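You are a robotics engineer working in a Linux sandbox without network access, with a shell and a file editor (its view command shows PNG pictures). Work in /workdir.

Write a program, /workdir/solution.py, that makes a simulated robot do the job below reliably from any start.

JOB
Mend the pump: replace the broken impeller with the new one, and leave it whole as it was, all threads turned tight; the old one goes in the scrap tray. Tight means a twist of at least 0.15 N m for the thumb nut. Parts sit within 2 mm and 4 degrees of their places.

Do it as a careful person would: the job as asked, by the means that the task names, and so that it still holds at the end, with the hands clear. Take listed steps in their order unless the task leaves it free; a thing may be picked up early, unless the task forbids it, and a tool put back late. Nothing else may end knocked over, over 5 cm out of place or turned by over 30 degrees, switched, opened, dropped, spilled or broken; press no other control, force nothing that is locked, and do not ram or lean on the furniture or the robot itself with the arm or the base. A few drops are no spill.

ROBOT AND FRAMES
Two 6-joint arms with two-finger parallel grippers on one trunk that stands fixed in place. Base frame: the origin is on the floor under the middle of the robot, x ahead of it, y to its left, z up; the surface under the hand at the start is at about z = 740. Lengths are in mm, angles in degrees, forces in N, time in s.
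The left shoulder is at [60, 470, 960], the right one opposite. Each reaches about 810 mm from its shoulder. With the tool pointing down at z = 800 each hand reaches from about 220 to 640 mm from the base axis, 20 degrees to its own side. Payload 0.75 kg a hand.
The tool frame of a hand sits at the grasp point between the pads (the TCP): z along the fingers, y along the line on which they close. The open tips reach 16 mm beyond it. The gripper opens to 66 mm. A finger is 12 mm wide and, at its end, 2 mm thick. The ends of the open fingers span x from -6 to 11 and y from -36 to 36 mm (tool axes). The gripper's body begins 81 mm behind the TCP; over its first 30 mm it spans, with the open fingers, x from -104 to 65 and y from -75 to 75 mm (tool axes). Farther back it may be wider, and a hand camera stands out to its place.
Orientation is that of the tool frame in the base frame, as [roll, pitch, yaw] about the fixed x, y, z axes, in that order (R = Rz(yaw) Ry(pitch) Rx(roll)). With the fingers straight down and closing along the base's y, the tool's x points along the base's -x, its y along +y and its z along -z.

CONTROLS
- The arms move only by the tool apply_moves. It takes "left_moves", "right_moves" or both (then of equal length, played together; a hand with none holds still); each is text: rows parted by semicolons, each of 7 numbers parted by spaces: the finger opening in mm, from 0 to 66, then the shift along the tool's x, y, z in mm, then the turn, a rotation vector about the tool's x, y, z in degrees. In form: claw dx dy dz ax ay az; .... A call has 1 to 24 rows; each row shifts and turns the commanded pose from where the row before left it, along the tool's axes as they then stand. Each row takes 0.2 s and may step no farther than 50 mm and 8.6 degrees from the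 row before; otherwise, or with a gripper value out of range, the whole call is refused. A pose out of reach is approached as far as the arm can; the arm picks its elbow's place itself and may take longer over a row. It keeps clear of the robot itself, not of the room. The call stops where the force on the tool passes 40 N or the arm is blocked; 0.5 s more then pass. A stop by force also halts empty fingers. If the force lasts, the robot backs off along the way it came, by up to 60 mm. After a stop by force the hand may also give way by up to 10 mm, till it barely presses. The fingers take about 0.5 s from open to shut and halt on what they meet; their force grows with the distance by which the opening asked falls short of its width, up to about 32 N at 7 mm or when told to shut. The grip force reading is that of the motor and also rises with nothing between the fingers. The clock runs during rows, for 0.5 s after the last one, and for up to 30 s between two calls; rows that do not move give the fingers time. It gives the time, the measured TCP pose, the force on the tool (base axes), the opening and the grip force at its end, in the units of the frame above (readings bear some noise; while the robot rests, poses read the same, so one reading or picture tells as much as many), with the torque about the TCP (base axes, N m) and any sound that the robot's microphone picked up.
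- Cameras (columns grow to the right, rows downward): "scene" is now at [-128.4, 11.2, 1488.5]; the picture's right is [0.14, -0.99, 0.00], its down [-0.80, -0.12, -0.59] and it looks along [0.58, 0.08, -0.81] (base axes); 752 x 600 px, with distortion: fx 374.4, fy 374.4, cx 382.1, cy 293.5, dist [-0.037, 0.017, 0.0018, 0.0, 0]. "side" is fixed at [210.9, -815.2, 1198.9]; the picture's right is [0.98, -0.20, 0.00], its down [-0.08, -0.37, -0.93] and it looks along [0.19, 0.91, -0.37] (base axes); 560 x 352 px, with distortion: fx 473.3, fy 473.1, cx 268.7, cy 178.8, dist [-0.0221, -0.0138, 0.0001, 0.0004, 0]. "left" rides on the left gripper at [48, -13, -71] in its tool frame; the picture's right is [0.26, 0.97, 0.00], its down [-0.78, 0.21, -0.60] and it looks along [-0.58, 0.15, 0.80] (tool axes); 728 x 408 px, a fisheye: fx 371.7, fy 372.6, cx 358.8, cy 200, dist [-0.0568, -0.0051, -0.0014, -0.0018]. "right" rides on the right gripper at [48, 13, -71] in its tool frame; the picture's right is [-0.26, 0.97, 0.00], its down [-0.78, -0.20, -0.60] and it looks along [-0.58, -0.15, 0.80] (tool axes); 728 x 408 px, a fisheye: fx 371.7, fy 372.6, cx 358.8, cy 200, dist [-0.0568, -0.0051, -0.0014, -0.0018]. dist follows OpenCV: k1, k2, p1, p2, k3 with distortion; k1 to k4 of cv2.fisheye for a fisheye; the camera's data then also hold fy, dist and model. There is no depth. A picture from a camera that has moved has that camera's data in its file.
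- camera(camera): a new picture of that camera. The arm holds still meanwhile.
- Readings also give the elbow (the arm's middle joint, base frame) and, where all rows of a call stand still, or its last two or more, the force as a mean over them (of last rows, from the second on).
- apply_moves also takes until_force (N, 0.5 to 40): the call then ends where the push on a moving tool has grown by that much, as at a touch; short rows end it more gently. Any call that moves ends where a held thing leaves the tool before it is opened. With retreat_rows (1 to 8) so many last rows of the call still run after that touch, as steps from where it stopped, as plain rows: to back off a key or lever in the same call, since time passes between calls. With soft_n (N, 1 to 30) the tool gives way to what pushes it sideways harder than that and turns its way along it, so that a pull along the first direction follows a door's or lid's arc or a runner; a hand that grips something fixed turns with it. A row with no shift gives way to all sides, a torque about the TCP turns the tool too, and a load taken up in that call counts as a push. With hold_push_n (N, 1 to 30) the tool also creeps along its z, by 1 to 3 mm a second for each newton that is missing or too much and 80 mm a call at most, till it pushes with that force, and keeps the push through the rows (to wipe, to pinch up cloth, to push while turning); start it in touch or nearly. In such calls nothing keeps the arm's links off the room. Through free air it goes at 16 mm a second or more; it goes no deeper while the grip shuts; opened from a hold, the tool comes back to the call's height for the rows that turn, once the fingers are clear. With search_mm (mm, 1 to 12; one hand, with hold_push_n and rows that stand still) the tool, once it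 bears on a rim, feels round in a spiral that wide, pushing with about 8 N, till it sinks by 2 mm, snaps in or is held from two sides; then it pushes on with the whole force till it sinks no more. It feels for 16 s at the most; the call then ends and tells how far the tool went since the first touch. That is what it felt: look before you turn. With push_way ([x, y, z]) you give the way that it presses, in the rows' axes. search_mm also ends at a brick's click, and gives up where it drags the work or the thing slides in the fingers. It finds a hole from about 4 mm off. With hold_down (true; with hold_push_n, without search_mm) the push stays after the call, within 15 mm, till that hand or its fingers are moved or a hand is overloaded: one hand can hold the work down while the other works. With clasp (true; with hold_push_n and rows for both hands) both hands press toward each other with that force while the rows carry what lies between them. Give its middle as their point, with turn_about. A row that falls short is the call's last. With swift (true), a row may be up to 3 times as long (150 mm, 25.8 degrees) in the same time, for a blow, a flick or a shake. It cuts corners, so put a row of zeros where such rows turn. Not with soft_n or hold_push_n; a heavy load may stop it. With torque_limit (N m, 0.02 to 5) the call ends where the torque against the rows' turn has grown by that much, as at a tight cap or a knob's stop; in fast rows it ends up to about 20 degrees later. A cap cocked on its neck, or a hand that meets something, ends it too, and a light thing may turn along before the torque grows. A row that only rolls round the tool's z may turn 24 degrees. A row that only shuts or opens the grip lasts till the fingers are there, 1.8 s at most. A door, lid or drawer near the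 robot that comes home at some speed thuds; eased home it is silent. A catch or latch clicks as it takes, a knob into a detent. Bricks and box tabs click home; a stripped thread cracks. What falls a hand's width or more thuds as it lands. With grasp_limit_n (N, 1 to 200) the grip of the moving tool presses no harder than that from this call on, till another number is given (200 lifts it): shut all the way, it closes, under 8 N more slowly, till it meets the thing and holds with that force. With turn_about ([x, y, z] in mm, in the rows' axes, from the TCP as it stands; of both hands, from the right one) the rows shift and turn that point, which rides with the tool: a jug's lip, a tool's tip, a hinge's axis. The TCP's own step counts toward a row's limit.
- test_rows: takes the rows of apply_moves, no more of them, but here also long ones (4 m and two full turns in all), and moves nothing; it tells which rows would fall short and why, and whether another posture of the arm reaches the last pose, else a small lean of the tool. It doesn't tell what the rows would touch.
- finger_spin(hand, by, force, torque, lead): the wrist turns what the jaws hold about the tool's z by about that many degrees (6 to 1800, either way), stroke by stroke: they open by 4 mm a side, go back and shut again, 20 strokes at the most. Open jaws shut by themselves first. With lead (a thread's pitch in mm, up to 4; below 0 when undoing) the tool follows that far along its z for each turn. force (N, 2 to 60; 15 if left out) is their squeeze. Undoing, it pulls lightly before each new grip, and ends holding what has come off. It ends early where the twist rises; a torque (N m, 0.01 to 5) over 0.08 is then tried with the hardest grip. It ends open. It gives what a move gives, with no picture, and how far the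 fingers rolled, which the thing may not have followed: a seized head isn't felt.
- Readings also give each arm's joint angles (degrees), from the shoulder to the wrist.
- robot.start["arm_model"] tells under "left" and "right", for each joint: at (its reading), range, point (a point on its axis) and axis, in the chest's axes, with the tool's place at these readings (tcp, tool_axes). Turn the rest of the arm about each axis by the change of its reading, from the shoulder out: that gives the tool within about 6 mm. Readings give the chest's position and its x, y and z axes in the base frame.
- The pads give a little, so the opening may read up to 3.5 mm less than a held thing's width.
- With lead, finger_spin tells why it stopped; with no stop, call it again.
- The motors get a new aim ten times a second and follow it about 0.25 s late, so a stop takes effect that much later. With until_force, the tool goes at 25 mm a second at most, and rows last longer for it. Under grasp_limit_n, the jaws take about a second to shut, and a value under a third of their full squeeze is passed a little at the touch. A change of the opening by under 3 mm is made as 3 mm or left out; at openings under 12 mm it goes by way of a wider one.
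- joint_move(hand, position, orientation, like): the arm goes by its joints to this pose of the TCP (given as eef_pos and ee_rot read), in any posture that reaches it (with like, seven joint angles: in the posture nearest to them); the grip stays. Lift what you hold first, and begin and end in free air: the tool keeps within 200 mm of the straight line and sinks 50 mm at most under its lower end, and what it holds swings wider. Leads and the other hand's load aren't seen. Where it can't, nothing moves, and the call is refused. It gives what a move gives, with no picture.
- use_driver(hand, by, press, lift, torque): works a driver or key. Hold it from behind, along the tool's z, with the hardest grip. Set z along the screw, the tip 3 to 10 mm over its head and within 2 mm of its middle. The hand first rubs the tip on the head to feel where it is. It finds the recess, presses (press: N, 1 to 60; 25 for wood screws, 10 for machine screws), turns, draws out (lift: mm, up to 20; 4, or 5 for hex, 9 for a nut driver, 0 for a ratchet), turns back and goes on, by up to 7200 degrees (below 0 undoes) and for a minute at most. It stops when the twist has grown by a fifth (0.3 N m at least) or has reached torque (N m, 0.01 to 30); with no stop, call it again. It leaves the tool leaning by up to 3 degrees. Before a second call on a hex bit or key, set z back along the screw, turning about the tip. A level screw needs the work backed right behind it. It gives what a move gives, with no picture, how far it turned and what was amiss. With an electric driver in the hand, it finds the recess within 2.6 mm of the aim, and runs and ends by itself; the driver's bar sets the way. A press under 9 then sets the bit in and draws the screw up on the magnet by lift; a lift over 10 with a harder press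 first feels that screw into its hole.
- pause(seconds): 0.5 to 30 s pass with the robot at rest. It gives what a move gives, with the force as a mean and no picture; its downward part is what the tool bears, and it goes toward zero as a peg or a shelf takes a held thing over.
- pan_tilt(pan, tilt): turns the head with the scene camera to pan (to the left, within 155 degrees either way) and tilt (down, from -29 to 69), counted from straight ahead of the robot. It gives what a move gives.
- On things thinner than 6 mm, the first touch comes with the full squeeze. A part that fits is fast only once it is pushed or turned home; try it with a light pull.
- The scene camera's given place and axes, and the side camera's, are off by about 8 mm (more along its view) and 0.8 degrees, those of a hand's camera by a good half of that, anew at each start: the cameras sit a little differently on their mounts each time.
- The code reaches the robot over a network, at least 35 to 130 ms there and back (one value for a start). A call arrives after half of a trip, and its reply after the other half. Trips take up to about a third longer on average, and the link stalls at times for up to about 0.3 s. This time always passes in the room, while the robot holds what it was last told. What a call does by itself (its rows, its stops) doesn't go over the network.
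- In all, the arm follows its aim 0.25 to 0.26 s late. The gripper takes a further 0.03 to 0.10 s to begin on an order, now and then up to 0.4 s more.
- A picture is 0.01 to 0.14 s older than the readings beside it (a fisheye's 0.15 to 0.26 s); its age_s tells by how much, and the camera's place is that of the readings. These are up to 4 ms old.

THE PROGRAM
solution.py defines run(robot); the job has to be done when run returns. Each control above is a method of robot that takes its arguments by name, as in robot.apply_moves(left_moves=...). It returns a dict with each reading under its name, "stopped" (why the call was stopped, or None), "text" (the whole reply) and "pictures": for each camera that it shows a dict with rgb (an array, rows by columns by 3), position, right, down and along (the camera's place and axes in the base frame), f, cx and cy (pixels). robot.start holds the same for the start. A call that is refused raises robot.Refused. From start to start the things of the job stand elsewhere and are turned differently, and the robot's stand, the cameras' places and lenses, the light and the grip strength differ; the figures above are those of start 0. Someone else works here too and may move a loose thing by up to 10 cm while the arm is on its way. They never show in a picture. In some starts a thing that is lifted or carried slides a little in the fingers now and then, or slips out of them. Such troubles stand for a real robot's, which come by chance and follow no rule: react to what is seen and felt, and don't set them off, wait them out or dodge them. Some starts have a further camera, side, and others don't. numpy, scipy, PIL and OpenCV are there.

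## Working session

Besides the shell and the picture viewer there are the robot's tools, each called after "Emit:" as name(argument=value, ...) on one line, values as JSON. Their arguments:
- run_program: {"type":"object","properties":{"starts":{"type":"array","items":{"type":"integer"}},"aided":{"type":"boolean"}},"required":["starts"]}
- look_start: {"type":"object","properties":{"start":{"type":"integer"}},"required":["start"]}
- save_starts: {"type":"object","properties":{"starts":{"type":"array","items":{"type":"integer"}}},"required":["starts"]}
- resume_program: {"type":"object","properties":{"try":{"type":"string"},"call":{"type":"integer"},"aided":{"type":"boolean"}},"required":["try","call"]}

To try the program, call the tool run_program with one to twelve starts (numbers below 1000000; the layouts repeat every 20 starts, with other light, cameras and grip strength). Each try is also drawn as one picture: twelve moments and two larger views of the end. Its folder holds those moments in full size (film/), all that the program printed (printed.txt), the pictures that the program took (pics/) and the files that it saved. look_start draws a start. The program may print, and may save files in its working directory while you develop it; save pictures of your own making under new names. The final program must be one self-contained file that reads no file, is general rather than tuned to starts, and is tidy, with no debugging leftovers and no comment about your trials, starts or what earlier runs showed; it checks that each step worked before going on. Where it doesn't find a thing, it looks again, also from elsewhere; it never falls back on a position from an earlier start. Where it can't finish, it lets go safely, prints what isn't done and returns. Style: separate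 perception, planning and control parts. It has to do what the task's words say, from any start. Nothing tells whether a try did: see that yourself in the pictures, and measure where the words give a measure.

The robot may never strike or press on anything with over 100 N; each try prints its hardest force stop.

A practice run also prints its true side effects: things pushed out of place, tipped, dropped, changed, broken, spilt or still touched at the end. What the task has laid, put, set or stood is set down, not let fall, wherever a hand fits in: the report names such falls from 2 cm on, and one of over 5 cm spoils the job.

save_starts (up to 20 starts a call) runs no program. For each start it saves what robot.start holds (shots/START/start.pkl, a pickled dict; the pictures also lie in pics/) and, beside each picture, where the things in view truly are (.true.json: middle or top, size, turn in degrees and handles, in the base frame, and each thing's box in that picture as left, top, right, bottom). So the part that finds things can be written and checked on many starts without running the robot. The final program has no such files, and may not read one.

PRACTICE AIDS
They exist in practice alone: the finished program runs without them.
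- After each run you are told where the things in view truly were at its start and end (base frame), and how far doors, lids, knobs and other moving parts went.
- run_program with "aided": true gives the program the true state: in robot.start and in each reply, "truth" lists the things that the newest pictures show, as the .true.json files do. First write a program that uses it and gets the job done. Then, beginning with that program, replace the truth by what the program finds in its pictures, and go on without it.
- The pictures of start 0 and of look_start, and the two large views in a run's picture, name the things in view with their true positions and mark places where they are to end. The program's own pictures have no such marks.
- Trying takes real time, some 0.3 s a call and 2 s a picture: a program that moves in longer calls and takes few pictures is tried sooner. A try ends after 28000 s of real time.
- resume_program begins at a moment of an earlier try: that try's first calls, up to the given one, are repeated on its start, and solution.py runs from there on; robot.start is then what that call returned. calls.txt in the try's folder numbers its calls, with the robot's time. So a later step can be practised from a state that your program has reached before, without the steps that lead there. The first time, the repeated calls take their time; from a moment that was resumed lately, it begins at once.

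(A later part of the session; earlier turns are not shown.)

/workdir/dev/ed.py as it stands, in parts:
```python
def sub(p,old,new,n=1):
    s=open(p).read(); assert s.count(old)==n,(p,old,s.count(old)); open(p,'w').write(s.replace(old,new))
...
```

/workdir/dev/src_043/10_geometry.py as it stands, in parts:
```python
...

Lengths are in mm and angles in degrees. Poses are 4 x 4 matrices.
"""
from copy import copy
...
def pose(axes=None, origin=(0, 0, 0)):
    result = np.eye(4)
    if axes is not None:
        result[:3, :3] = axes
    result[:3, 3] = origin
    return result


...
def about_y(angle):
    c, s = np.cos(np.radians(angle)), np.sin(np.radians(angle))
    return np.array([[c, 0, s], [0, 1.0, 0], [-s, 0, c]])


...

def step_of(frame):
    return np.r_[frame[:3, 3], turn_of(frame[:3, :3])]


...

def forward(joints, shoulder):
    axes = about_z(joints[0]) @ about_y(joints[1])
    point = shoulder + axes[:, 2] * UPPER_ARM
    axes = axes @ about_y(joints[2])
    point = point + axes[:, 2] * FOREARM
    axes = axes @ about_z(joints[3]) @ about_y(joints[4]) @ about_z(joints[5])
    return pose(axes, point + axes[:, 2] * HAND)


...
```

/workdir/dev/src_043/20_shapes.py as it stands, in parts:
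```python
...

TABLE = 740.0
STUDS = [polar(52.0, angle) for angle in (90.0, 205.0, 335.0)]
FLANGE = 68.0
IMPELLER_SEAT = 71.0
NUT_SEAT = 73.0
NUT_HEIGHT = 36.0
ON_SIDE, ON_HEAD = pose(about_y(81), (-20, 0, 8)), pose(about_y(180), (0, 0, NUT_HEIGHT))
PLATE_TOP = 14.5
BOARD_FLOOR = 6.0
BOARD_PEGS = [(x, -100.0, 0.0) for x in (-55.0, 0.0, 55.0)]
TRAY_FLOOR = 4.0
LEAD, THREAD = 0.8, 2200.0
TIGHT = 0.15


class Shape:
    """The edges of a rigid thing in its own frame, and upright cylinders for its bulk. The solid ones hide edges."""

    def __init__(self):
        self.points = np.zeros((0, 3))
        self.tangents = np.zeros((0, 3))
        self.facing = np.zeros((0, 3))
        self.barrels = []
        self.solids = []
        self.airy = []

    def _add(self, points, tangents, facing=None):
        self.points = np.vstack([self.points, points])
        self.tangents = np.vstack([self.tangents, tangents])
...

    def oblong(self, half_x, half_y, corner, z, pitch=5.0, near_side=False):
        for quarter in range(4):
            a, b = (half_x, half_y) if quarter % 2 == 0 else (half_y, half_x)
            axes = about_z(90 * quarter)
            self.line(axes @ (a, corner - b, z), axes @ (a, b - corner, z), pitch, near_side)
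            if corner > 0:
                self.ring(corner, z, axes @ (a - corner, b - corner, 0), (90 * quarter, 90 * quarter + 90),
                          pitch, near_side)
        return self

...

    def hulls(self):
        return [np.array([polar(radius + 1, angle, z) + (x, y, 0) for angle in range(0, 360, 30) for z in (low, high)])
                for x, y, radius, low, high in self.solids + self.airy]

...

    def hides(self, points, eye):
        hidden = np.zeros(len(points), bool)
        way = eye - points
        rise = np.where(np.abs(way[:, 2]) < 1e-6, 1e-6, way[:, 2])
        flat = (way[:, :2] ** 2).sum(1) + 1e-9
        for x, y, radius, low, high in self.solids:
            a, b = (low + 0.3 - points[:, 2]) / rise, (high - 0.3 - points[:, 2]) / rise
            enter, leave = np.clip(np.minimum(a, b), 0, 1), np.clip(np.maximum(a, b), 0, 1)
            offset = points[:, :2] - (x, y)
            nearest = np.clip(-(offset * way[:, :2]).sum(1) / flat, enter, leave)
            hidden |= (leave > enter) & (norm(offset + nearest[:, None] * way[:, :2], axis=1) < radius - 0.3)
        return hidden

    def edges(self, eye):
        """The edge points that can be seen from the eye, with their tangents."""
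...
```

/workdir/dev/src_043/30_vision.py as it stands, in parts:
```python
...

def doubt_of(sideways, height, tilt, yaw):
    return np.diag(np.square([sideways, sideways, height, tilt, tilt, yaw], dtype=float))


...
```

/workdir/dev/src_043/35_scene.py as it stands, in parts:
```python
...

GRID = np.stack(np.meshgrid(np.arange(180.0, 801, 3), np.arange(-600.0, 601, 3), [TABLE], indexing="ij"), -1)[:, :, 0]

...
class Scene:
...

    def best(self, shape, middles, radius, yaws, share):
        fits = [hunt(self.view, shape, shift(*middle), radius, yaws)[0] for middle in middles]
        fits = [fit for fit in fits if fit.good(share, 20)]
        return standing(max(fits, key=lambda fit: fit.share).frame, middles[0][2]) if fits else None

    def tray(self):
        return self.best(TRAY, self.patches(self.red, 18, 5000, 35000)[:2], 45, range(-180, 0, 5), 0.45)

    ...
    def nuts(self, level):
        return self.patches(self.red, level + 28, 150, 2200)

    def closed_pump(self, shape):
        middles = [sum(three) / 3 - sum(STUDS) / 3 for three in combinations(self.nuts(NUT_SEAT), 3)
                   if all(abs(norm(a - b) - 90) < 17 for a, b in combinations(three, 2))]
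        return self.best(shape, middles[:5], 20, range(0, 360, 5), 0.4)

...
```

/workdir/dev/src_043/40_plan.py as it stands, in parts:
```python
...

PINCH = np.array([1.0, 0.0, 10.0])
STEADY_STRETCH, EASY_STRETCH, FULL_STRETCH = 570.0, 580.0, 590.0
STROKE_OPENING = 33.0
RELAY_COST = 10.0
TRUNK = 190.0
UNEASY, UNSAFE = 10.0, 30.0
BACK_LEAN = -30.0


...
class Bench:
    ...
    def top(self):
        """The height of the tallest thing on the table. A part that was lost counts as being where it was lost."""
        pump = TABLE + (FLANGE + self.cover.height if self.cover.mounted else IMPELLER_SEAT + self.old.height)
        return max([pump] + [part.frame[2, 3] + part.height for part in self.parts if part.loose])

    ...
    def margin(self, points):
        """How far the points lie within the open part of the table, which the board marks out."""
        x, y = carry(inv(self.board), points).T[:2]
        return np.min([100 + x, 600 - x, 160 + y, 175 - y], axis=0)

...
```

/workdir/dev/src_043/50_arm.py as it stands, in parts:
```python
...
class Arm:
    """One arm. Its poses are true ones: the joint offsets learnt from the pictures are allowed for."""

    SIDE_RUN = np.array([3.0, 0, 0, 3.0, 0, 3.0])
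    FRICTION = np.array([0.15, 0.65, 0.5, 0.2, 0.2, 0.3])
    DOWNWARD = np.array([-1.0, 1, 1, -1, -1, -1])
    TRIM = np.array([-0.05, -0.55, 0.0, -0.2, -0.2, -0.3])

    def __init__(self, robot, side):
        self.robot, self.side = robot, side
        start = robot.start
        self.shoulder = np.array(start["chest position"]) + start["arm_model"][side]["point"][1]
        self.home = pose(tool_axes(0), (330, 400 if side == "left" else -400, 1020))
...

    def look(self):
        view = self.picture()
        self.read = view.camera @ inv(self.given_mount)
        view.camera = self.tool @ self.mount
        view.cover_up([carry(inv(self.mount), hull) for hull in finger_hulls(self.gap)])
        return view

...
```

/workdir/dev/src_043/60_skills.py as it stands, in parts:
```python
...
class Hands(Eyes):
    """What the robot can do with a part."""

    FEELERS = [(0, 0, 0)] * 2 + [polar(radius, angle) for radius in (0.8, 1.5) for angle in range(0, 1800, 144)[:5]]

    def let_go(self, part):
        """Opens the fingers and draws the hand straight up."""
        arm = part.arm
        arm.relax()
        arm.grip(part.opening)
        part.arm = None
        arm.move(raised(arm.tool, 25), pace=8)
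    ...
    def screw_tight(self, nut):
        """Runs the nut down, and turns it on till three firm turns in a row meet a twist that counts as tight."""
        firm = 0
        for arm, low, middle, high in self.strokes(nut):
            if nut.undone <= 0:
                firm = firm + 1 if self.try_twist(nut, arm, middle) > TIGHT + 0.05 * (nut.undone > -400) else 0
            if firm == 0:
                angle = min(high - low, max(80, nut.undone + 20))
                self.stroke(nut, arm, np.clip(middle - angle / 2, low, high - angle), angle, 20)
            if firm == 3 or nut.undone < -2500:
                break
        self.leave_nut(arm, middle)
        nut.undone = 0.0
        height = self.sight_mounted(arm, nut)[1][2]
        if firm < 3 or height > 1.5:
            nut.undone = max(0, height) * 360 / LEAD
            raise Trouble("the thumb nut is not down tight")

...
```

```bash
cd /workdir && python3 - <<'E'
import sys; sys.path.insert(0,'dev')
from ed import *
sub('src/10_geometry.py', '''Lengths are in mm and angles in degrees. Poses are 4 x 4 matrices.
''', '''Perception fits edge models of the parts to the pictures, and calibrates the arms on the pump as it goes.
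Planning keeps track of what lies where, and picks arms, grips and free spots.
Control moves the arms, and checks each step by sight or by feel.

Lengths are in mm and angles in degrees. Poses are 4 x 4 matrices. A part's frame is at the middle of its foot.
''')
sub('src/10_geometry.py', '''def step_of(frame):
''', '''def step_of(frame):
    """The six numbers of the step that makes this pose."""
''')
sub('src/10_geometry.py', '''def forward(joints, shoulder):
''', '''def forward(joints, shoulder):
    """The tool's pose at these joint angles."""
''')
sub('src/20_shapes.py', '''TABLE = 740.0
STUDS''', '''TABLE = 740.0

# The pump's measures, from the middle of its foot.
STUDS''')
sub('src/20_shapes.py', '''FLANGE = 68.0
IMPELLER_SEAT = 71.0
NUT_SEAT = 73.0
NUT_HEIGHT = 36.0
ON_SIDE, ON_HEAD = pose(about_y(81), (-20, 0, 8)), pose(about_y(180), (0, 0, NUT_HEIGHT))
PLATE_TOP = 14.5
BOARD_FLOOR = 6.0
BOARD_PEGS = [(x, -100.0, 0.0) for x in (-55.0, 0.0, 55.0)]
TRAY_FLOOR = 4.0
LEAD, THREAD = 0.8, 2200.0
TIGHT = 0.15
''', '''PLATE_TOP = 14.5
FLANGE = 68.0
IMPELLER_SEAT = 71.0
NUT_SEAT = 73.0

# A thumb nut: its height, its poses when fallen over, its pitch, its turn from seated to free, and a tight twist (N m).
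NUT_HEIGHT = 36.0
ON_SIDE, ON_HEAD = pose(about_y(81), (-20, 0, 8)), pose(about_y(180), (0, 0, NUT_HEIGHT))
LEAD, THREAD = 0.8, 2200.0
TIGHT = 0.15

# The parts board and the scrap tray.
BOARD_FLOOR = 6.0
BOARD_PEGS = [(x, -100.0, 0.0) for x in (-55.0, 0.0, 55.0)]
TRAY_FLOOR = 4.0
''')
sub('src/20_shapes.py', '''    """The edges of a rigid thing in its own frame, and upright cylinders for its bulk. The solid ones hide edges."""
''', '''    """The edges of a rigid thing in its own frame, and upright cylinders for its bulk.

    The solid cylinders hide edges; the airy ones only keep the hand away.
    """
''')
sub('src/20_shapes.py', '''    def hides(self, points, eye):
''', '''    def hides(self, points, eye):
        """Which of the points lie behind the solid bulk, as seen from the eye."""
''')
sub('src/20_shapes.py', '''    def hulls(self):
''', '''    def hulls(self):
        """The corners of convex bodies that together cover the bulk."""
''')
sub('src/20_shapes.py', '''    def oblong(self, half_x, half_y, corner, z, pitch=5.0, near_side=False):
''', '''    def oblong(self, half_x, half_y, corner, z, pitch=5.0, near_side=False):
        """A level oblong with rounded corners."""
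''')
sub('src/30_vision.py', '''def doubt_of(sideways, height, tilt, yaw):
''', '''def doubt_of(sideways, height, tilt, yaw):
    """The covariance of a step with these standard deviations."""
''')
sub('src/35_scene.py', '''GRID = np.stack(''', '''# Points 3 mm apart on the table's top.
GRID = np.stack(''')
sub('src/35_scene.py', '''    def closed_pump(self, shape):
''', '''    def closed_pump(self, shape):
        """The pump's place, told by the triangle of its red nuts."""
''')
sub('src/35_scene.py', '''    def best(self, shape, middles, radius, yaws, share):
''', '''    def best(self, shape, middles, radius, yaws, share):
        """The best place of the shape near one of the middles, or None."""
''')
sub('src/40_plan.py', '''PINCH = np.array([1.0, 0.0, 10.0])
STEADY_STRETCH, EASY_STRETCH, FULL_STRETCH = 570.0, 580.0, 590.0
STROKE_OPENING = 33.0
RELAY_COST = 10.0
TRUNK = 190.0
UNEASY, UNSAFE = 10.0, 30.0
BACK_LEAN = -30.0
''', '''PINCH = np.array([1.0, 0.0, 10.0])  # where the pads hold a part, in the tool's frame
STEADY_STRETCH, EASY_STRETCH, FULL_STRETCH = 570.0, 580.0, 590.0  # from the shoulder to the wrist
BACK_LEAN = -30.0  # the farthest that the hand leans back
STROKE_OPENING = 33.0  # the fingers' gap while they roll back round a nut
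TRUNK = 190.0  # the radius that is kept free round the robot
RELAY_COST = 10.0  # the cost of a hold above which a way by a spot on the table is weighed
UNEASY, UNSAFE = 10.0, 30.0  # the risks above which other holds are sought, and a hold is refused
''')
sub('src/50_arm.py', '''    SIDE_RUN = np.array([3.0, 0, 0, 3.0, 0, 3.0])
''', '''    # For each joint: its run-up, its friction, the way it turns as the hand comes down, and its lead in doing so.
    SIDE_RUN = np.array([3.0, 0, 0, 3.0, 0, 3.0])
''')
sub('src/50_arm.py', '''    def look(self):
''', '''    def look(self):
        """A view from the hand's camera at its true pose, with the fingers left out."""
''')
sub('src/60_skills.py', '''    FEELERS = [''', '''    # Sideways offsets at which a part is offered to its studs or shaft, one after the other.
    FEELERS = [''')
sub('src/60_skills.py', '''        """Runs the nut down, and turns it on till three firm turns in a row meet a twist that counts as tight."""
''', '''        """Runs the nut down, and turns it on till three firm turns in a row meet a twist that counts as tight.

        Till the nut is a good turn past its reckoned seat, the twist has to show a margin.
        """
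''')
E
python3 dev/build.py && python3 -m py_compile solution.py && awk 'length>120{print FILENAME": "FNR": "length}' solution.py; wc -l solution.py; python3 - <<'E'
import ast,glob
def strip(s):
    t=ast.parse(s)
    for n in ast.walk(t):
        if isinstance(n,(ast.Module,ast.FunctionDef,ast.ClassDef)) and isinstance(n.body[0],ast.Expr) and isinstance(n.body[0].value,ast.Constant): n.body=n.body[1:]
    return sorted(ast.dump(x) for x in t.body)
a=strip(''.join(open(f).read() for f in sorted(glob.glob('/workdir/dev/src_043/*.py')))); b=strip(open('/workdir/solution.py').read())
print('same code as run 043:',a==b)
E
grep -n "open(\|truth\|pickle\|print(" solution.py
```

```text
2000 solution.py
same code as run 043: True
1693:            print(f"The {part.name} does not stand where it was set down.")
1984:                print(f"Mishap: {mishap}.")
1997:        print(f"Done: {steps.pop(0)[0]}.")
2000:        print("Not done: " + "; ".join(name for name, _ in steps) + ".")
```

```bash
cd /workdir && rm -rf dev/src_044 && cp -r src dev/src_044 && cp solution.py dev/final_044.py
```

```text
(no output)
```

Emit:
run_program(starts=[103,105,106,110,111,115,116,117,121,134,142,167])

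```text
start 103: the program ran to its end; ended at 1619 s after 1229 calls; force stops 0; side effects: none; picture: runs/044_start103/film.png
truly, at the start (base frame, mm): pump motor middle [418.0, -97.0, 784.0], turned -117.0 degrees; pump cover middle [427.0, -105.0, 835.0], turned -117.0 degrees; new impeller middle [457.0, 161.0, 757.0], turned -102.0 degrees; thumb nut middle [464.0, -121.0, 831.0], turned -117.0 degrees; thumb nut middle [419.0, -45.0, 831.0], turned -117.0 degrees; thumb nut middle [377.0, -130.0, 831.0], turned -117.0 degrees; scrap tray top [333.0, -290.0, 744.0], turned 92.0 degrees; brown parts board middle [400.0, 127.0, 749.0], turned -88.0 degrees; scrap tray middle [333.0, -290.0, 755.0], turned -88.0 degrees; blue plug middle [424.0, -518.0, 770.0], turned -90.0 degrees; brown plug middle [386.0, -518.0, 770.0], turned -90.0 degrees; green plug middle [348.0, -518.0, 770.0], turned -90.0 degrees; black plug middle [310.0, -518.0, 770.0], turned -90.0 degrees; pump leaflet middle [682.0, -180.0, 873.0], turned -89.0 degrees; blue work shorts middle [714.0, 186.0, 774.0], its own corners (two of the hem, then the upper outer ends) [[668.0, 196.0, 741.0], [677.0, 67.0, 741.0], [781.0, 68.0, 745.0], [807.0, 216.0, 742.0]], the middle of its top edge [734.0, 110.0, 741.0], 18% lying open
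truly, at the end (base frame, mm): pump motor middle [415.0, -98.0, 784.0], turned -116.0 degrees; pump cover middle [425.0, -104.0, 835.0], turned -116.0 degrees; new impeller middle [415.0, -98.0, 822.0], turned -133.0 degrees; thumb nut middle [462.0, -120.0, 831.0], turned -5.0 degrees; thumb nut middle [416.0, -46.0, 831.0], turned -25.0 degrees; thumb nut middle [375.0, -130.0, 831.0], turned 18.0 degrees; broken impeller middle [336.0, -286.0, 755.0], turned -131.0 degrees; scrap tray top [333.0, -290.0, 744.0], turned 92.0 degrees; green plug middle [348.0, -518.0, 770.0], turned -90.0 degrees; black plug middle [310.0, -518.0, 770.0], turned -90.0 degrees; brown plug middle [386.0, -518.0, 770.0], turned -90.0 degrees; folded work shorts middle [412.0, 437.0, 764.0], turned -89.0 degrees; blue plug middle [424.0, -518.0, 770.0], turned -90.0 degrees; scrap tray middle [333.0, -290.0, 755.0], turned -88.0 degrees; folded work shorts middle [403.0, 432.0, 748.0], turned -91.0 degrees; brown parts board middle [400.0, 127.0, 749.0], turned -88.0 degrees
Done: find the things.
Done: take off thumb nut 1.
Done: take off thumb nut 2.
Done: take off thumb nut 3.
Done: take off the cover.
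Done: put the broken impeller in the scrap tray.
Done: press the new impeller on.
Done: put the cover on.
Done: screw thumb nut 1 tight.
Done: screw thumb nut 2 tight.
Done: screw thumb nut 3 tight.

start 105: the program ran to its end; ended at 2181 s after 1559 calls; force stops 0; side effects: none; picture: runs/044_start105/film.png
truly, at the start (base frame, mm): pump motor middle [489.0, -101.0, 784.0], turned -126.0 degrees; pump cover middle [497.0, -110.0, 835.0], turned -126.0 degrees; new impeller middle [352.0, 145.0, 757.0], turned 2.0 degrees; thumb nut middle [531.0, -131.0, 831.0], turned -126.0 degrees; thumb nut middle [499.0, -50.0, 831.0], turned -126.0 degrees; thumb nut middle [443.0, -126.0, 831.0], turned -126.0 degrees; broken impeller middle [489.0, -99.0, 822.0], turned -126.0 degrees; scrap tray top [506.0, -320.0, 744.0], turned 115.0 degrees; brown parts board middle [370.0, 133.0, 749.0], turned -93.0 degrees; scrap tray middle [506.0, -320.0, 755.0], turned -65.0 degrees; green plug middle [348.0, -518.0, 770.0], turned -90.0 degrees; black plug middle [310.0, -518.0, 770.0], turned -90.0 degrees; brown plug middle [386.0, -518.0, 770.0], turned -90.0 degrees; blue plug middle [424.0, -518.0, 770.0], turned -90.0 degrees; blue work shorts middle [714.0, 186.0, 774.0], its own corners (two of the hem, then the upper outer ends) [[668.0, 196.0, 741.0], [677.0, 67.0, 741.0], [781.0, 68.0, 745.0], [807.0, 216.0, 742.0]], the middle of its top edge [734.0, 110.0, 741.0], 18% lying open; pump leaflet middle [709.0, -194.0, 873.0], turned -90.0 degrees
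truly, at the end (base frame, mm): pump motor middle [484.0, -98.0, 784.0], turned -123.0 degrees; pump cover middle [493.0, -106.0, 835.0], turned -123.0 degrees; new impeller middle [484.0, -98.0, 822.0], turned 43.0 degrees; thumb nut middle [528.0, -126.0, 831.0], turned -9.0 degrees; thumb nut middle [491.0, -46.0, 831.0], turned -74.0 degrees; thumb nut middle [440.0, -125.0, 831.0], turned -10.0 degrees; broken impeller middle [509.0, -316.0, 755.0], turned -166.0 degrees; scrap tray top [506.0, -320.0, 744.0], turned 115.0 degrees; black plug middle [310.0, -518.0, 770.0], turned -90.0 degrees; green plug middle [348.0, -518.0, 770.0], turned -90.0 degrees; folded work shorts middle [412.0, 437.0, 764.0], turned -89.0 degrees; brown plug middle [386.0, -518.0, 770.0], turned -90.0 degrees; blue plug middle [424.0, -518.0, 770.0], turned -90.0 degrees; folded work shorts middle [403.0, 432.0, 748.0], turned -91.0 degrees; scrap tray middle [506.0, -320.0, 755.0], turned -65.0 degrees; brown parts board middle [370.0, 133.0, 749.0], turned -93.0 degrees
Done: find the things.
Done: take off thumb nut 1.
Done: take off thumb nut 2.
Done: take off thumb nut 3.
Done: take off the cover.
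Done: put the broken impeller in the scrap tray.
Done: press the new impeller on.
Done: put the cover on.
Done: screw thumb nut 1 tight.
Done: screw thumb nut 2 tight.
Done: screw thumb nut 3 tight.

start 106: the program ran to its end; ended at 1603 s after 1176 calls; force stops 0; side effects: none; picture: runs/044_start106/film.png
truly, at the start (base frame, mm): pump motor middle [369.0, 68.0, 784.0], turned -72.0 degrees; pump cover middle [381.0, 69.0, 835.0], turned -72.0 degrees; new impeller middle [507.0, 336.0, 757.0], turned -36.0 degrees; thumb nut middle [418.0, 84.0, 831.0], turned -72.0 degrees; thumb nut middle [333.0, 105.0, 831.0], turned -72.0 degrees; thumb nut middle [363.0, 16.0, 831.0], turned -72.0 degrees; broken impeller middle [368.0, 68.0, 822.0], turned -72.0 degrees; scrap tray top [427.0, -126.0, 744.0], turned 91.0 degrees; scrap tray middle [427.0, -126.0, 755.0], turned -89.0 degrees; brown parts board middle [450.0, 290.0, 749.0], turned -90.0 degrees; black plug middle [360.0, -368.0, 770.0], turned -90.0 degrees; green plug middle [398.0, -368.0, 770.0], turned -90.0 degrees; brown plug middle [436.0, -368.0, 770.0], turned -90.0 degrees; blue plug middle [474.0, -368.0, 770.0], turned -90.0 degrees
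truly, at the end (base frame, mm): pump motor middle [368.0, 69.0, 784.0], turned -72.0 degrees; pump cover middle [380.0, 71.0, 835.0], turned -72.0 degrees; new impeller middle [368.0, 69.0, 822.0], turned -143.0 degrees; thumb nut middle [417.0, 86.0, 831.0], turned 31.0 degrees; thumb nut middle [332.0, 107.0, 831.0], turned 168.0 degrees; thumb nut middle [361.0, 18.0, 831.0], turned 8.0 degrees; broken impeller middle [426.0, -127.0, 755.0], turned -92.0 degrees; scrap tray top [427.0, -126.0, 744.0], turned 91.0 degrees; black plug middle [360.0, -368.0, 770.0], turned -90.0 degrees; green plug middle [398.0, -368.0, 770.0], turned -90.0 degrees; brown plug middle [436.0, -368.0, 770.0], turned -90.0 degrees; blue plug middle [474.0, -368.0, 770.0], turned -90.0 degrees; brown parts board middle [450.0, 290.0, 749.0], turned -90.0 degrees; folded work shorts middle [462.0, 587.0, 764.0], turned -89.0 degrees; folded work shorts middle [452.0, 582.0, 748.0], turned -91.0 degrees; scrap tray middle [427.0, -126.0, 755.0], turned -89.0 degrees
Done: find the things.
Done: take off thumb nut 1.
Done: take off thumb nut 2.
Done: take off thumb nut 3.
Done: take off the cover.
Done: put the broken impeller in the scrap tray.
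Done: press the new impeller on.
Done: put the cover on.
Done: screw thumb nut 1 tight.
Done: screw thumb nut 2 tight.
Done: screw thumb nut 3 tight.

start 110: the program ran to its end; ended at 2301 s after 1835 calls; force stops 0; side effects: none; picture: runs/044_start110/film.png
truly, at the start (base frame, mm): pump motor middle [453.0, 27.0, 784.0], turned -101.0 degrees; pump cover middle [464.0, 23.0, 835.0], turned -101.0 degrees; new impeller middle [459.0, 282.0, 757.0], turned -171.0 degrees; thumb nut middle [504.0, 17.0, 831.0], turned -101.0 degrees; thumb nut middle [440.0, 78.0, 831.0], turned -101.0 degrees; thumb nut middle [422.0, -15.0, 831.0], turned -101.0 degrees; scrap tray top [379.0, -179.0, 744.0], turned 121.0 degrees; scrap tray middle [379.0, -179.0, 755.0], turned -59.0 degrees; brown parts board middle [450.0, 240.0, 749.0], turned -90.0 degrees; black plug middle [360.0, -418.0, 770.0], turned -90.0 degrees; green plug middle [398.0, -418.0, 770.0], turned -90.0 degrees; brown plug middle [436.0, -418.0, 770.0], turned -90.0 degrees; blue plug middle [474.0, -418.0, 770.0], turned -90.0 degrees; pump leaflet middle [737.0, -91.0, 873.0], turned -91.0 degrees
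truly, at the end (base frame, mm): pump motor middle [455.0, 36.0, 784.0], turned -96.0 degrees; pump cover middle [467.0, 33.0, 835.0], turned -96.0 degrees; new impeller middle [455.0, 36.0, 822.0], turned 136.0 degrees; thumb nut middle [507.0, 30.0, 831.0], turned -154.0 degrees; thumb nut middle [439.0, 85.0, 831.0], turned 58.0 degrees; thumb nut middle [428.0, -8.0, 831.0], turned 16.0 degrees; broken impeller middle [382.0, -173.0, 755.0], turned -122.0 degrees; scrap tray top [379.0, -179.0, 744.0], turned 121.0 degrees; black plug middle [360.0, -418.0, 770.0], turned -90.0 degrees; green plug middle [398.0, -418.0, 770.0], turned -90.0 degrees; brown plug middle [436.0, -418.0, 770.0], turned -90.0 degrees; blue plug middle [474.0, -418.0, 770.0], turned -90.0 degrees; folded work shorts middle [462.0, 537.0, 764.0], turned -89.0 degrees; folded work shorts middle [452.0, 532.0, 748.0], turned -91.0 degrees; brown parts board middle [450.0, 240.0, 749.0], turned -90.0 degrees; scrap tray middle [379.0, -179.0, 755.0], turned -59.0 degrees
Done: find the things.
Done: take off thumb nut 1.
Done: take off thumb nut 2.
Done: take off thumb nut 3.
Done: take off the cover.
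Done: put the broken impeller in the scrap tray.
Done: press the new impeller on.
Done: put the cover on.
Mishap: the thumb nut is not down tight.
Done: screw thumb nut 1 tight.
Done: screw thumb nut 2 tight.
Done: screw thumb nut 3 tight.

start 111: the program ran to its end; ended at 3208 s after 2321 calls; force stops 0; side effects: none; picture: runs/044_start111/film.png
truly, at the start (base frame, mm): pump motor middle [550.0, -130.0, 784.0], turned -41.0 degrees; pump cover middle [560.0, -122.0, 835.0], turned -41.0 degrees; new impeller middle [494.0, 127.0, 757.0], turned 122.0 degrees; thumb nut middle [584.0, -91.0, 831.0], turned -41.0 degrees; thumb nut middle [500.0, -116.0, 831.0], turned -41.0 degrees; thumb nut middle [572.0, -177.0, 831.0], turned -41.0 degrees; broken impeller middle [549.0, -130.0, 822.0], turned -41.0 degrees; scrap tray top [543.0, -339.0, 744.0], turned 66.0 degrees; brown parts board middle [450.0, 90.0, 749.0], turned -90.0 degrees; scrap tray middle [543.0, -339.0, 755.0], turned -114.0 degrees; brown plug middle [436.0, -568.0, 770.0], turned -90.0 degrees; green plug middle [398.0, -568.0, 770.0], turned -90.0 degrees; blue plug middle [474.0, -568.0, 770.0], turned -90.0 degrees; black plug middle [360.0, -568.0, 770.0], turned -90.0 degrees; pump leaflet middle [769.0, -244.0, 873.0], turned -90.0 degrees; folded work shorts middle [462.0, 387.0, 764.0], turned -89.0 degrees
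truly, at the end (base frame, mm): pump motor middle [548.0, -129.0, 784.0], turned -40.0 degrees; pump cover middle [557.0, -121.0, 835.0], turned -39.0 degrees; new impeller middle [548.0, -129.0, 822.0], turned 126.0 degrees; thumb nut middle [581.0, -89.0, 831.0], turned -163.0 degrees; thumb nut middle [497.0, -116.0, 831.0], turned 82.0 degrees; thumb nut middle [570.0, -176.0, 831.0], turned 48.0 degrees; broken impeller middle [546.0, -337.0, 755.0], turned -60.0 degrees; scrap tray top [543.0, -339.0, 744.0], turned 66.0 degrees; folded work shorts middle [462.0, 387.0, 764.0], turned -89.0 degrees; black plug middle [360.0, -568.0, 770.0], turned -90.0 degrees; green plug middle [398.0, -568.0, 770.0], turned -90.0 degrees; folded work shorts middle [453.0, 382.0, 748.0], turned -91.0 degrees; brown plug middle [436.0, -568.0, 770.0], turned -90.0 degrees; blue plug middle [474.0, -568.0, 770.0], turned -90.0 degrees; scrap tray middle [543.0, -339.0, 755.0], turned -114.0 degrees; brown parts board middle [450.0, 90.0, 749.0], turned -90.0 degrees
Done: find the things.
Done: take off thumb nut 1.
Done: take off thumb nut 2.
Done: take off thumb nut 3.
Done: take off the cover.
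Done: put the broken impeller in the scrap tray.
Done: press the new impeller on.
Done: put the cover on.
Done: screw thumb nut 1 tight.
Done: screw thumb nut 2 tight.
Mishap: the right hand does not get to its place.
Done: screw thumb nut 3 tight.

start 115: the program ran to its end; ended at 2416 s after 1865 calls; force stops 0; side effects: none; picture: runs/044_start115/film.png
truly, at the start (base frame, mm): pump motor middle [441.0, 19.0, 784.0], turned -59.0 degrees; pump cover middle [452.0, 24.0, 835.0], turned -59.0 degrees; new impeller middle [420.0, 258.0, 757.0], turned 88.0 degrees; thumb nut middle [485.0, 47.0, 831.0], turned -59.0 degrees; thumb nut middle [398.0, 48.0, 831.0], turned -59.0 degrees; thumb nut middle [447.0, -32.0, 831.0], turned -59.0 degrees; scrap tray top [530.0, -216.0, 744.0], turned 116.0 degrees; brown parts board middle [450.0, 240.0, 749.0], turned -90.0 degrees; scrap tray middle [530.0, -216.0, 755.0], turned -64.0 degrees; black plug middle [360.0, -418.0, 770.0], turned -90.0 degrees; green plug middle [398.0, -418.0, 770.0], turned -90.0 degrees; brown plug middle [436.0, -418.0, 770.0], turned -90.0 degrees; blue plug middle [474.0, -418.0, 770.0], turned -90.0 degrees
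truly, at the end (base frame, mm): pump motor middle [439.0, 24.0, 784.0], turned -59.0 degrees; pump cover middle [451.0, 28.0, 835.0], turned -60.0 degrees; new impeller middle [439.0, 24.0, 822.0], turned 41.0 degrees; thumb nut middle [484.0, 50.0, 831.0], turned 64.0 degrees; thumb nut middle [397.0, 53.0, 831.0], turned 84.0 degrees; thumb nut middle [445.0, -28.0, 831.0], turned 27.0 degrees; broken impeller middle [533.0, -212.0, 755.0], turned -107.0 degrees; scrap tray top [530.0, -216.0, 744.0], turned 116.0 degrees; black plug middle [360.0, -418.0, 770.0], turned -90.0 degrees; green plug middle [398.0, -418.0, 770.0], turned -90.0 degrees; brown plug middle [436.0, -418.0, 770.0], turned -90.0 degrees; blue plug middle [474.0, -418.0, 770.0], turned -90.0 degrees; folded work shorts middle [462.0, 537.0, 764.0], turned -89.0 degrees; folded work shorts middle [453.0, 532.0, 748.0], turned -91.0 degrees; brown parts board middle [450.0, 240.0, 749.0], turned -90.0 degrees; scrap tray middle [530.0, -216.0, 755.0], turned -64.0 degrees
Done: find the things.
Done: take off thumb nut 1.
Done: take off thumb nut 2.
Done: take off thumb nut 3.
Done: take off the cover.
Done: put the broken impeller in the scrap tray.
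Done: press the new impeller on.
Done: put the cover on.
Done: screw thumb nut 1 tight.
Mishap: the thumb nut is not down tight.
Done: screw thumb nut 2 tight.
Done: screw thumb nut 3 tight.

start 116: the program ran to its end; ended at 1874 s after 1356 calls; force stops 0; side effects: none; picture: runs/044_start116/film.png
truly, at the start (base frame, mm): pump motor middle [414.0, -89.0, 784.0], turned -77.0 degrees; pump cover middle [426.0, -89.0, 835.0], turned -77.0 degrees; new impeller middle [480.0, 167.0, 757.0], turned -12.0 degrees; thumb nut middle [465.0, -77.0, 831.0], turned -77.0 degrees; thumb nut middle [382.0, -48.0, 831.0], turned -77.0 degrees; thumb nut middle [403.0, -140.0, 831.0], turned -77.0 degrees; broken impeller middle [413.0, -88.0, 822.0], turned -77.0 degrees; scrap tray top [376.0, -299.0, 744.0], turned 101.0 degrees; brown parts board middle [451.0, 136.0, 749.0], turned -91.0 degrees; scrap tray middle [376.0, -299.0, 755.0], turned -79.0 degrees; pump leaflet middle [666.0, -208.0, 873.0], turned -87.0 degrees; black plug middle [360.0, -518.0, 770.0], turned -90.0 degrees; green plug middle [398.0, -518.0, 770.0], turned -90.0 degrees; brown plug middle [436.0, -518.0, 770.0], turned -90.0 degrees; blue plug middle [474.0, -518.0, 770.0], turned -90.0 degrees; folded work shorts middle [462.0, 437.0, 764.0], turned -89.0 degrees
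truly, at the end (base frame, mm): pump motor middle [413.0, -89.0, 784.0], turned -76.0 degrees; pump cover middle [425.0, -88.0, 835.0], turned -77.0 degrees; new impeller middle [413.0, -89.0, 822.0], turned 48.0 degrees; thumb nut middle [463.0, -77.0, 831.0], turned 7.0 degrees; thumb nut middle [380.0, -49.0, 831.0], turned -111.0 degrees; thumb nut middle [403.0, -140.0, 831.0], turned 82.0 degrees; broken impeller middle [384.0, -294.0, 755.0], turned -92.0 degrees; scrap tray top [376.0, -299.0, 744.0], turned 101.0 degrees; black plug middle [360.0, -518.0, 770.0], turned -90.0 degrees; green plug middle [398.0, -518.0, 770.0], turned -90.0 degrees; brown plug middle [436.0, -518.0, 770.0], turned -90.0 degrees; folded work shorts middle [462.0, 437.0, 764.0], turned -89.0 degrees; scrap tray middle [376.0, -299.0, 755.0], turned -79.0 degrees; blue plug middle [474.0, -518.0, 770.0], turned -90.0 degrees; folded work shorts middle [453.0, 432.0, 748.0], turned -91.0 degrees; brown parts board middle [451.0, 136.0, 749.0], turned -91.0 degrees
Done: find the things.
Done: take off thumb nut 1.
Done: take off thumb nut 2.
Done: take off thumb nut 3.
Done: take off the cover.
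Done: put the broken impeller in the scrap tray.
Done: press the new impeller on.
Done: put the cover on.
Done: screw thumb nut 1 tight.
Done: screw thumb nut 2 tight.
Mishap: the thumb nut has slid in the fingers.
Done: screw thumb nut 3 tight.

start 117: the program ran to its end; ended at 1760 s after 1319 calls; force stops 0; side effects: none; picture: runs/044_start117/film.png
truly, at the start (base frame, mm): pump motor middle [356.0, -40.0, 784.0], turned -58.0 degrees; pump cover middle [368.0, -35.0, 835.0], turned -58.0 degrees; new impeller middle [428.0, 222.0, 757.0], turned -15.0 degrees; thumb nut middle [401.0, -12.0, 831.0], turned -58.0 degrees; thumb nut middle [313.0, -11.0, 831.0], turned -58.0 degrees; thumb nut middle [363.0, -91.0, 831.0], turned -58.0 degrees; broken impeller middle [355.0, -39.0, 822.0], turned -58.0 degrees; scrap tray top [434.0, -238.0, 744.0], turned 95.0 degrees; scrap tray middle [434.0, -238.0, 755.0], turned -85.0 degrees; brown parts board middle [391.0, 181.0, 749.0], turned -90.0 degrees; green plug middle [348.0, -468.0, 770.0], turned -90.0 degrees; brown plug middle [386.0, -468.0, 770.0], turned -90.0 degrees; black plug middle [310.0, -468.0, 770.0], turned -90.0 degrees; blue plug middle [424.0, -468.0, 770.0], turned -90.0 degrees; pump leaflet middle [714.0, -147.0, 873.0], turned -89.0 degrees
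truly, at the end (base frame, mm): pump motor middle [355.0, -38.0, 784.0], turned -59.0 degrees; pump cover middle [367.0, -34.0, 835.0], turned -59.0 degrees; new impeller middle [355.0, -38.0, 822.0], turned -61.0 degrees; thumb nut middle [400.0, -12.0, 831.0], turned 33.0 degrees; thumb nut middle [312.0, -9.0, 831.0], turned 22.0 degrees; thumb nut middle [360.0, -90.0, 831.0], turned 103.0 degrees; broken impeller middle [437.0, -233.0, 755.0], turned -88.0 degrees; scrap tray top [434.0, -238.0, 744.0], turned 95.0 degrees; green plug middle [348.0, -468.0, 770.0], turned -90.0 degrees; black plug middle [310.0, -468.0, 770.0], turned -90.0 degrees; brown plug middle [386.0, -468.0, 770.0], turned -90.0 degrees; blue plug middle [424.0, -468.0, 770.0], turned -90.0 degrees; folded work shorts middle [412.0, 487.0, 764.0], turned -89.0 degrees; folded work shorts middle [402.0, 482.0, 748.0], turned -91.0 degrees; scrap tray middle [434.0, -238.0, 755.0], turned -85.0 degrees; brown parts board middle [391.0, 181.0, 749.0], turned -90.0 degrees
Done: find the things.
Done: take off thumb nut 1.
Done: take off thumb nut 2.
Done: take off thumb nut 3.
Done: take off the cover.
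Done: put the broken impeller in the scrap tray.
Mishap: the new impeller is gone.
Done: press the new impeller on.
Done: put the cover on.
Done: screw thumb nut 1 tight.
Done: screw thumb nut 2 tight.
Done: screw thumb nut 3 tight.

start 121: the program ran to its end; ended at 1314 s after 948 calls; force stops 0; side effects: none; picture: runs/044_start121/film.png
truly, at the start (base frame, mm): pump motor middle [314.0, 7.0, 784.0], turned -73.0 degrees; pump cover middle [326.0, 8.0, 835.0], turned -73.0 degrees; new impeller middle [368.0, 306.0, 757.0], turned -99.0 degrees; thumb nut middle [364.0, 22.0, 831.0], turned -73.0 degrees; thumb nut middle [279.0, 45.0, 831.0], turned -73.0 degrees; thumb nut middle [307.0, -45.0, 831.0], turned -73.0 degrees; broken impeller middle [313.0, 7.0, 822.0], turned -73.0 degrees; scrap tray top [339.0, -194.0, 744.0], turned 95.0 degrees; scrap tray middle [339.0, -194.0, 755.0], turned -85.0 degrees; brown parts board middle [400.0, 240.0, 749.0], turned -90.0 degrees; pump leaflet middle [698.0, -79.0, 873.0], turned -90.0 degrees; brown plug middle [386.0, -418.0, 770.0], turned -90.0 degrees; blue plug middle [424.0, -418.0, 770.0], turned -90.0 degrees; green plug middle [348.0, -418.0, 770.0], turned -90.0 degrees; black plug middle [310.0, -418.0, 770.0], turned -90.0 degrees
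truly, at the end (base frame, mm): pump motor middle [313.0, 9.0, 784.0], turned -72.0 degrees; pump cover middle [326.0, 10.0, 835.0], turned -72.0 degrees; new impeller middle [313.0, 9.0, 822.0], turned -149.0 degrees; thumb nut middle [363.0, 24.0, 831.0], turned -98.0 degrees; thumb nut middle [278.0, 47.0, 831.0], turned 170.0 degrees; thumb nut middle [307.0, -43.0, 831.0], turned -160.0 degrees; broken impeller middle [343.0, -193.0, 755.0], turned -89.0 degrees; scrap tray top [341.0, -195.0, 744.0], turned 95.0 degrees; green plug middle [348.0, -418.0, 770.0], turned -90.0 degrees; black plug middle [310.0, -418.0, 770.0], turned -90.0 degrees; brown plug middle [386.0, -418.0, 770.0], turned -90.0 degrees; blue plug middle [424.0, -418.0, 770.0], turned -90.0 degrees; folded work shorts middle [412.0, 537.0, 764.0], turned -89.0 degrees; folded work shorts middle [403.0, 532.0, 748.0], turned -91.0 degrees; brown parts board middle [400.0, 240.0, 749.0], turned -90.0 degrees; scrap tray middle [341.0, -195.0, 755.0], turned -85.0 degrees
Done: find the things.
Done: take off thumb nut 1.
Done: take off thumb nut 2.
Done: take off thumb nut 3.
Done: take off the cover.
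Done: put the broken impeller in the scrap tray.
Done: press the new impeller on.
Done: put the cover on.
Done: screw thumb nut 1 tight.
Done: screw thumb nut 2 tight.
Done: screw thumb nut 3 tight.

start 134: the program ran to its end; ended at 2160 s after 1627 calls; force stops 0; side effects: none; picture: runs/044_start134/film.png
truly, at the start (base frame, mm): pump motor middle [431.0, 67.0, 784.0], turned -106.0 degrees; pump cover middle [442.0, 61.0, 835.0], turned -106.0 degrees; new impeller middle [446.0, 300.0, 757.0], turned -141.0 degrees; thumb nut middle [481.0, 52.0, 831.0], turned -106.0 degrees; thumb nut middle [424.0, 118.0, 831.0], turned -106.0 degrees; thumb nut middle [397.0, 28.0, 831.0], turned -106.0 degrees; scrap tray top [475.0, -143.0, 744.0], turned 102.0 degrees; brown parts board middle [405.0, 283.0, 749.0], turned -88.0 degrees; scrap tray middle [475.0, -143.0, 755.0], turned -78.0 degrees; blue work shorts middle [714.0, 336.0, 774.0], its own corners (two of the hem, then the upper outer ends) [[668.0, 346.0, 741.0], [677.0, 217.0, 741.0], [781.0, 218.0, 745.0], [807.0, 366.0, 742.0]], the middle of its top edge [734.0, 260.0, 741.0], 18% lying open; folded work shorts middle [412.0, 587.0, 764.0], turned -89.0 degrees; folded work shorts middle [403.0, 582.0, 748.0], turned -91.0 degrees; green plug middle [348.0, -368.0, 770.0], turned -90.0 degrees; black plug middle [310.0, -368.0, 770.0], turned -90.0 degrees; brown plug middle [386.0, -368.0, 770.0], turned -90.0 degrees; blue plug middle [424.0, -368.0, 770.0], turned -90.0 degrees
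truly, at the end (base frame, mm): pump motor middle [430.0, 72.0, 784.0], turned -106.0 degrees; pump cover middle [441.0, 67.0, 835.0], turned -106.0 degrees; new impeller middle [430.0, 72.0, 822.0], turned 135.0 degrees; thumb nut middle [480.0, 58.0, 831.0], turned -42.0 degrees; thumb nut middle [422.0, 124.0, 831.0], turned -22.0 degrees; thumb nut middle [396.0, 33.0, 831.0], turned 18.0 degrees; broken impeller middle [479.0, -144.0, 755.0], turned -173.0 degrees; scrap tray top [475.0, -143.0, 744.0], turned 102.0 degrees; black plug middle [310.0, -368.0, 770.0], turned -90.0 degrees; green plug middle [348.0, -368.0, 770.0], turned -90.0 degrees; brown plug middle [386.0, -368.0, 770.0], turned -90.0 degrees; blue plug middle [424.0, -368.0, 770.0], turned -90.0 degrees; brown parts board middle [405.0, 283.0, 749.0], turned -88.0 degrees; folded work shorts middle [412.0, 587.0, 764.0], turned -89.0 degrees; folded work shorts middle [403.0, 582.0, 748.0], turned -91.0 degrees; scrap tray middle [475.0, -143.0, 755.0], turned -78.0 degrees
Done: find the things.
Done: take off thumb nut 1.
Done: take off thumb nut 2.
Done: take off thumb nut 3.
Done: take off the cover.
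Done: put the broken impeller in the scrap tray.
Done: press the new impeller on.
Done: put the cover on.
Done: screw thumb nut 1 tight.
Done: screw thumb nut 2 tight.
Done: screw thumb nut 3 tight.

start 142: the program ran to its end; ended at 2148 s after 1678 calls; force stops 0; side effects: none; picture: runs/044_start142/film.png
truly, at the start (base frame, mm): pump motor middle [468.0, -80.0, 784.0], turned -75.0 degrees; pump cover middle [480.0, -79.0, 835.0], turned -75.0 degrees; new impeller middle [500.0, 193.0, 757.0], turned 165.0 degrees; thumb nut middle [518.0, -66.0, 831.0], turned -75.0 degrees; thumb nut middle [434.0, -40.0, 831.0], turned -75.0 degrees; thumb nut middle [459.0, -131.0, 831.0], turned -75.0 degrees; scrap tray top [648.0, -232.0, 744.0], turned 108.0 degrees; scrap tray middle [648.0, -232.0, 755.0], turned -72.0 degrees; black plug middle [460.0, -518.0, 770.0], turned -90.0 degrees; green plug middle [498.0, -518.0, 770.0], turned -90.0 degrees; brown plug middle [536.0, -518.0, 770.0], turned -90.0 degrees; brown parts board middle [560.0, 137.0, 749.0], turned -89.0 degrees
truly, at the end (base frame, mm): pump motor middle [467.0, -79.0, 784.0], turned -75.0 degrees; pump cover middle [480.0, -77.0, 835.0], turned -74.0 degrees; new impeller middle [467.0, -79.0, 822.0], turned 128.0 degrees; thumb nut middle [517.0, -65.0, 831.0], turned 61.0 degrees; thumb nut middle [434.0, -39.0, 831.0], turned 78.0 degrees; thumb nut middle [458.0, -130.0, 831.0], turned 84.0 degrees; broken impeller middle [643.0, -260.0, 755.0], turned -100.0 degrees; scrap tray top [648.0, -232.0, 744.0], turned 108.0 degrees; black plug middle [460.0, -518.0, 770.0], turned -90.0 degrees; green plug middle [498.0, -518.0, 770.0], turned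 -90.0 degrees; brown plug middle [536.0, -518.0, 770.0], turned -90.0 degrees; folded work shorts middle [562.0, 437.0, 764.0], turned -89.0 degrees; folded work shorts middle [553.0, 432.0, 748.0], turned -91.0 degrees; blue plug middle [574.0, -518.0, 770.0], turned -90.0 degrees; brown parts board middle [560.0, 137.0, 749.0], turned -89.0 degrees
Done: find the things.
Done: take off thumb nut 1.
Done: take off thumb nut 2.
Done: take off thumb nut 3.
Done: take off the cover.
Done: put the broken impeller in the scrap tray.
Done: press the new impeller on.
Done: put the cover on.
Done: screw thumb nut 1 tight.
Done: screw thumb nut 2 tight.
Done: screw thumb nut 3 tight.

start 167: the program ran to its end; ended at 2295 s after 1833 calls; force stops 0; side effects: none; picture: runs/044_start167/film.png
truly, at the start (base frame, mm): pump motor middle [425.0, -45.0, 784.0], turned -80.0 degrees; pump cover middle [437.0, -45.0, 835.0], turned -80.0 degrees; new impeller middle [485.0, 201.0, 757.0], turned -54.0 degrees; thumb nut middle [476.0, -36.0, 831.0], turned -80.0 degrees; thumb nut middle [395.0, -3.0, 831.0], turned -80.0 degrees; thumb nut middle [411.0, -95.0, 831.0], turned -80.0 degrees; broken impeller middle [424.0, -44.0, 822.0], turned -80.0 degrees; scrap tray top [383.0, -234.0, 744.0], turned 106.0 degrees; brown parts board middle [450.0, 190.0, 749.0], turned -90.0 degrees; scrap tray middle [383.0, -234.0, 755.0], turned -74.0 degrees; black plug middle [360.0, -468.0, 770.0], turned -90.0 degrees; green plug middle [398.0, -468.0, 770.0], turned -90.0 degrees; brown plug middle [436.0, -468.0, 770.0], turned -90.0 degrees; blue plug middle [474.0, -468.0, 770.0], turned -90.0 degrees
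truly, at the end (base frame, mm): pump motor middle [424.0, -46.0, 784.0], turned -83.0 degrees; pump cover middle [436.0, -46.0, 835.0], turned -83.0 degrees; new impeller middle [424.0, -46.0, 822.0], turned -43.0 degrees; thumb nut middle [475.0, -40.0, 831.0], turned 30.0 degrees; thumb nut middle [396.0, -2.0, 831.0], turned 90.0 degrees; thumb nut middle [408.0, -95.0, 831.0], turned -7.0 degrees; broken impeller middle [380.0, -218.0, 755.0], turned -97.0 degrees; scrap tray top [383.0, -234.0, 744.0], turned 106.0 degrees; black plug middle [360.0, -468.0, 770.0], turned -90.0 degrees; green plug middle [398.0, -468.0, 770.0], turned -90.0 degrees; brown plug middle [436.0, -468.0, 770.0], turned -90.0 degrees; blue plug middle [474.0, -468.0, 770.0], turned -90.0 degrees; folded work shorts middle [462.0, 487.0, 764.0], turned -89.0 degrees; folded work shorts middle [453.0, 482.0, 748.0], turned -91.0 degrees; scrap tray middle [383.0, -234.0, 755.0], turned -74.0 degrees; brown parts board middle [450.0, 190.0, 749.0], turned -90.0 degrees
Done: find the things.
Done: take off thumb nut 1.
Done: take off thumb nut 2.
Done: take off thumb nut 3.
Done: take off the cover.
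Done: put the broken impeller in the scrap tray.
Mishap: the new impeller is gone.
Done: press the new impeller on.
Done: put the cover on.
Done: screw thumb nut 1 tight.
Done: screw thumb nut 2 tight.
Done: screw thumb nut 3 tight.
```

```bash
cd /workdir && cmp solution.py dev/final_044.py && echo "solution = final_044"; ls runs/044_start110 runs/044_start110/pics | head -24; sed -n '1,4p;1200,1204p' runs/044_start110/calls.txt | cut -c1-260; du -sh runs/044_start110
```

```text
solution = final_044
runs/044_start110:
calls.txt
film
film.png
pics
printed.txt
solution.py

runs/044_start110/pics:
000_left.json
000_left.png
000_right.json
000_right.png
000_scene.json
000_scene.png
000_side.json
000_side.png
007_scene.json
007_scene.png
011_left.json
011_left.png
015_left.json
015_left.png
020_left.json
1 1.9 s apply_moves
2 2.6 s apply_moves
3 5.0 s apply_moves
4 5.8 s apply_moves
1200 1449.1 s apply_moves
1201 1450.0 s joint_move
1202 1450.8 s joint_move
1203 1451.6 s apply_moves
1204 1452.7 s apply_moves
84M	runs/044_start110
```

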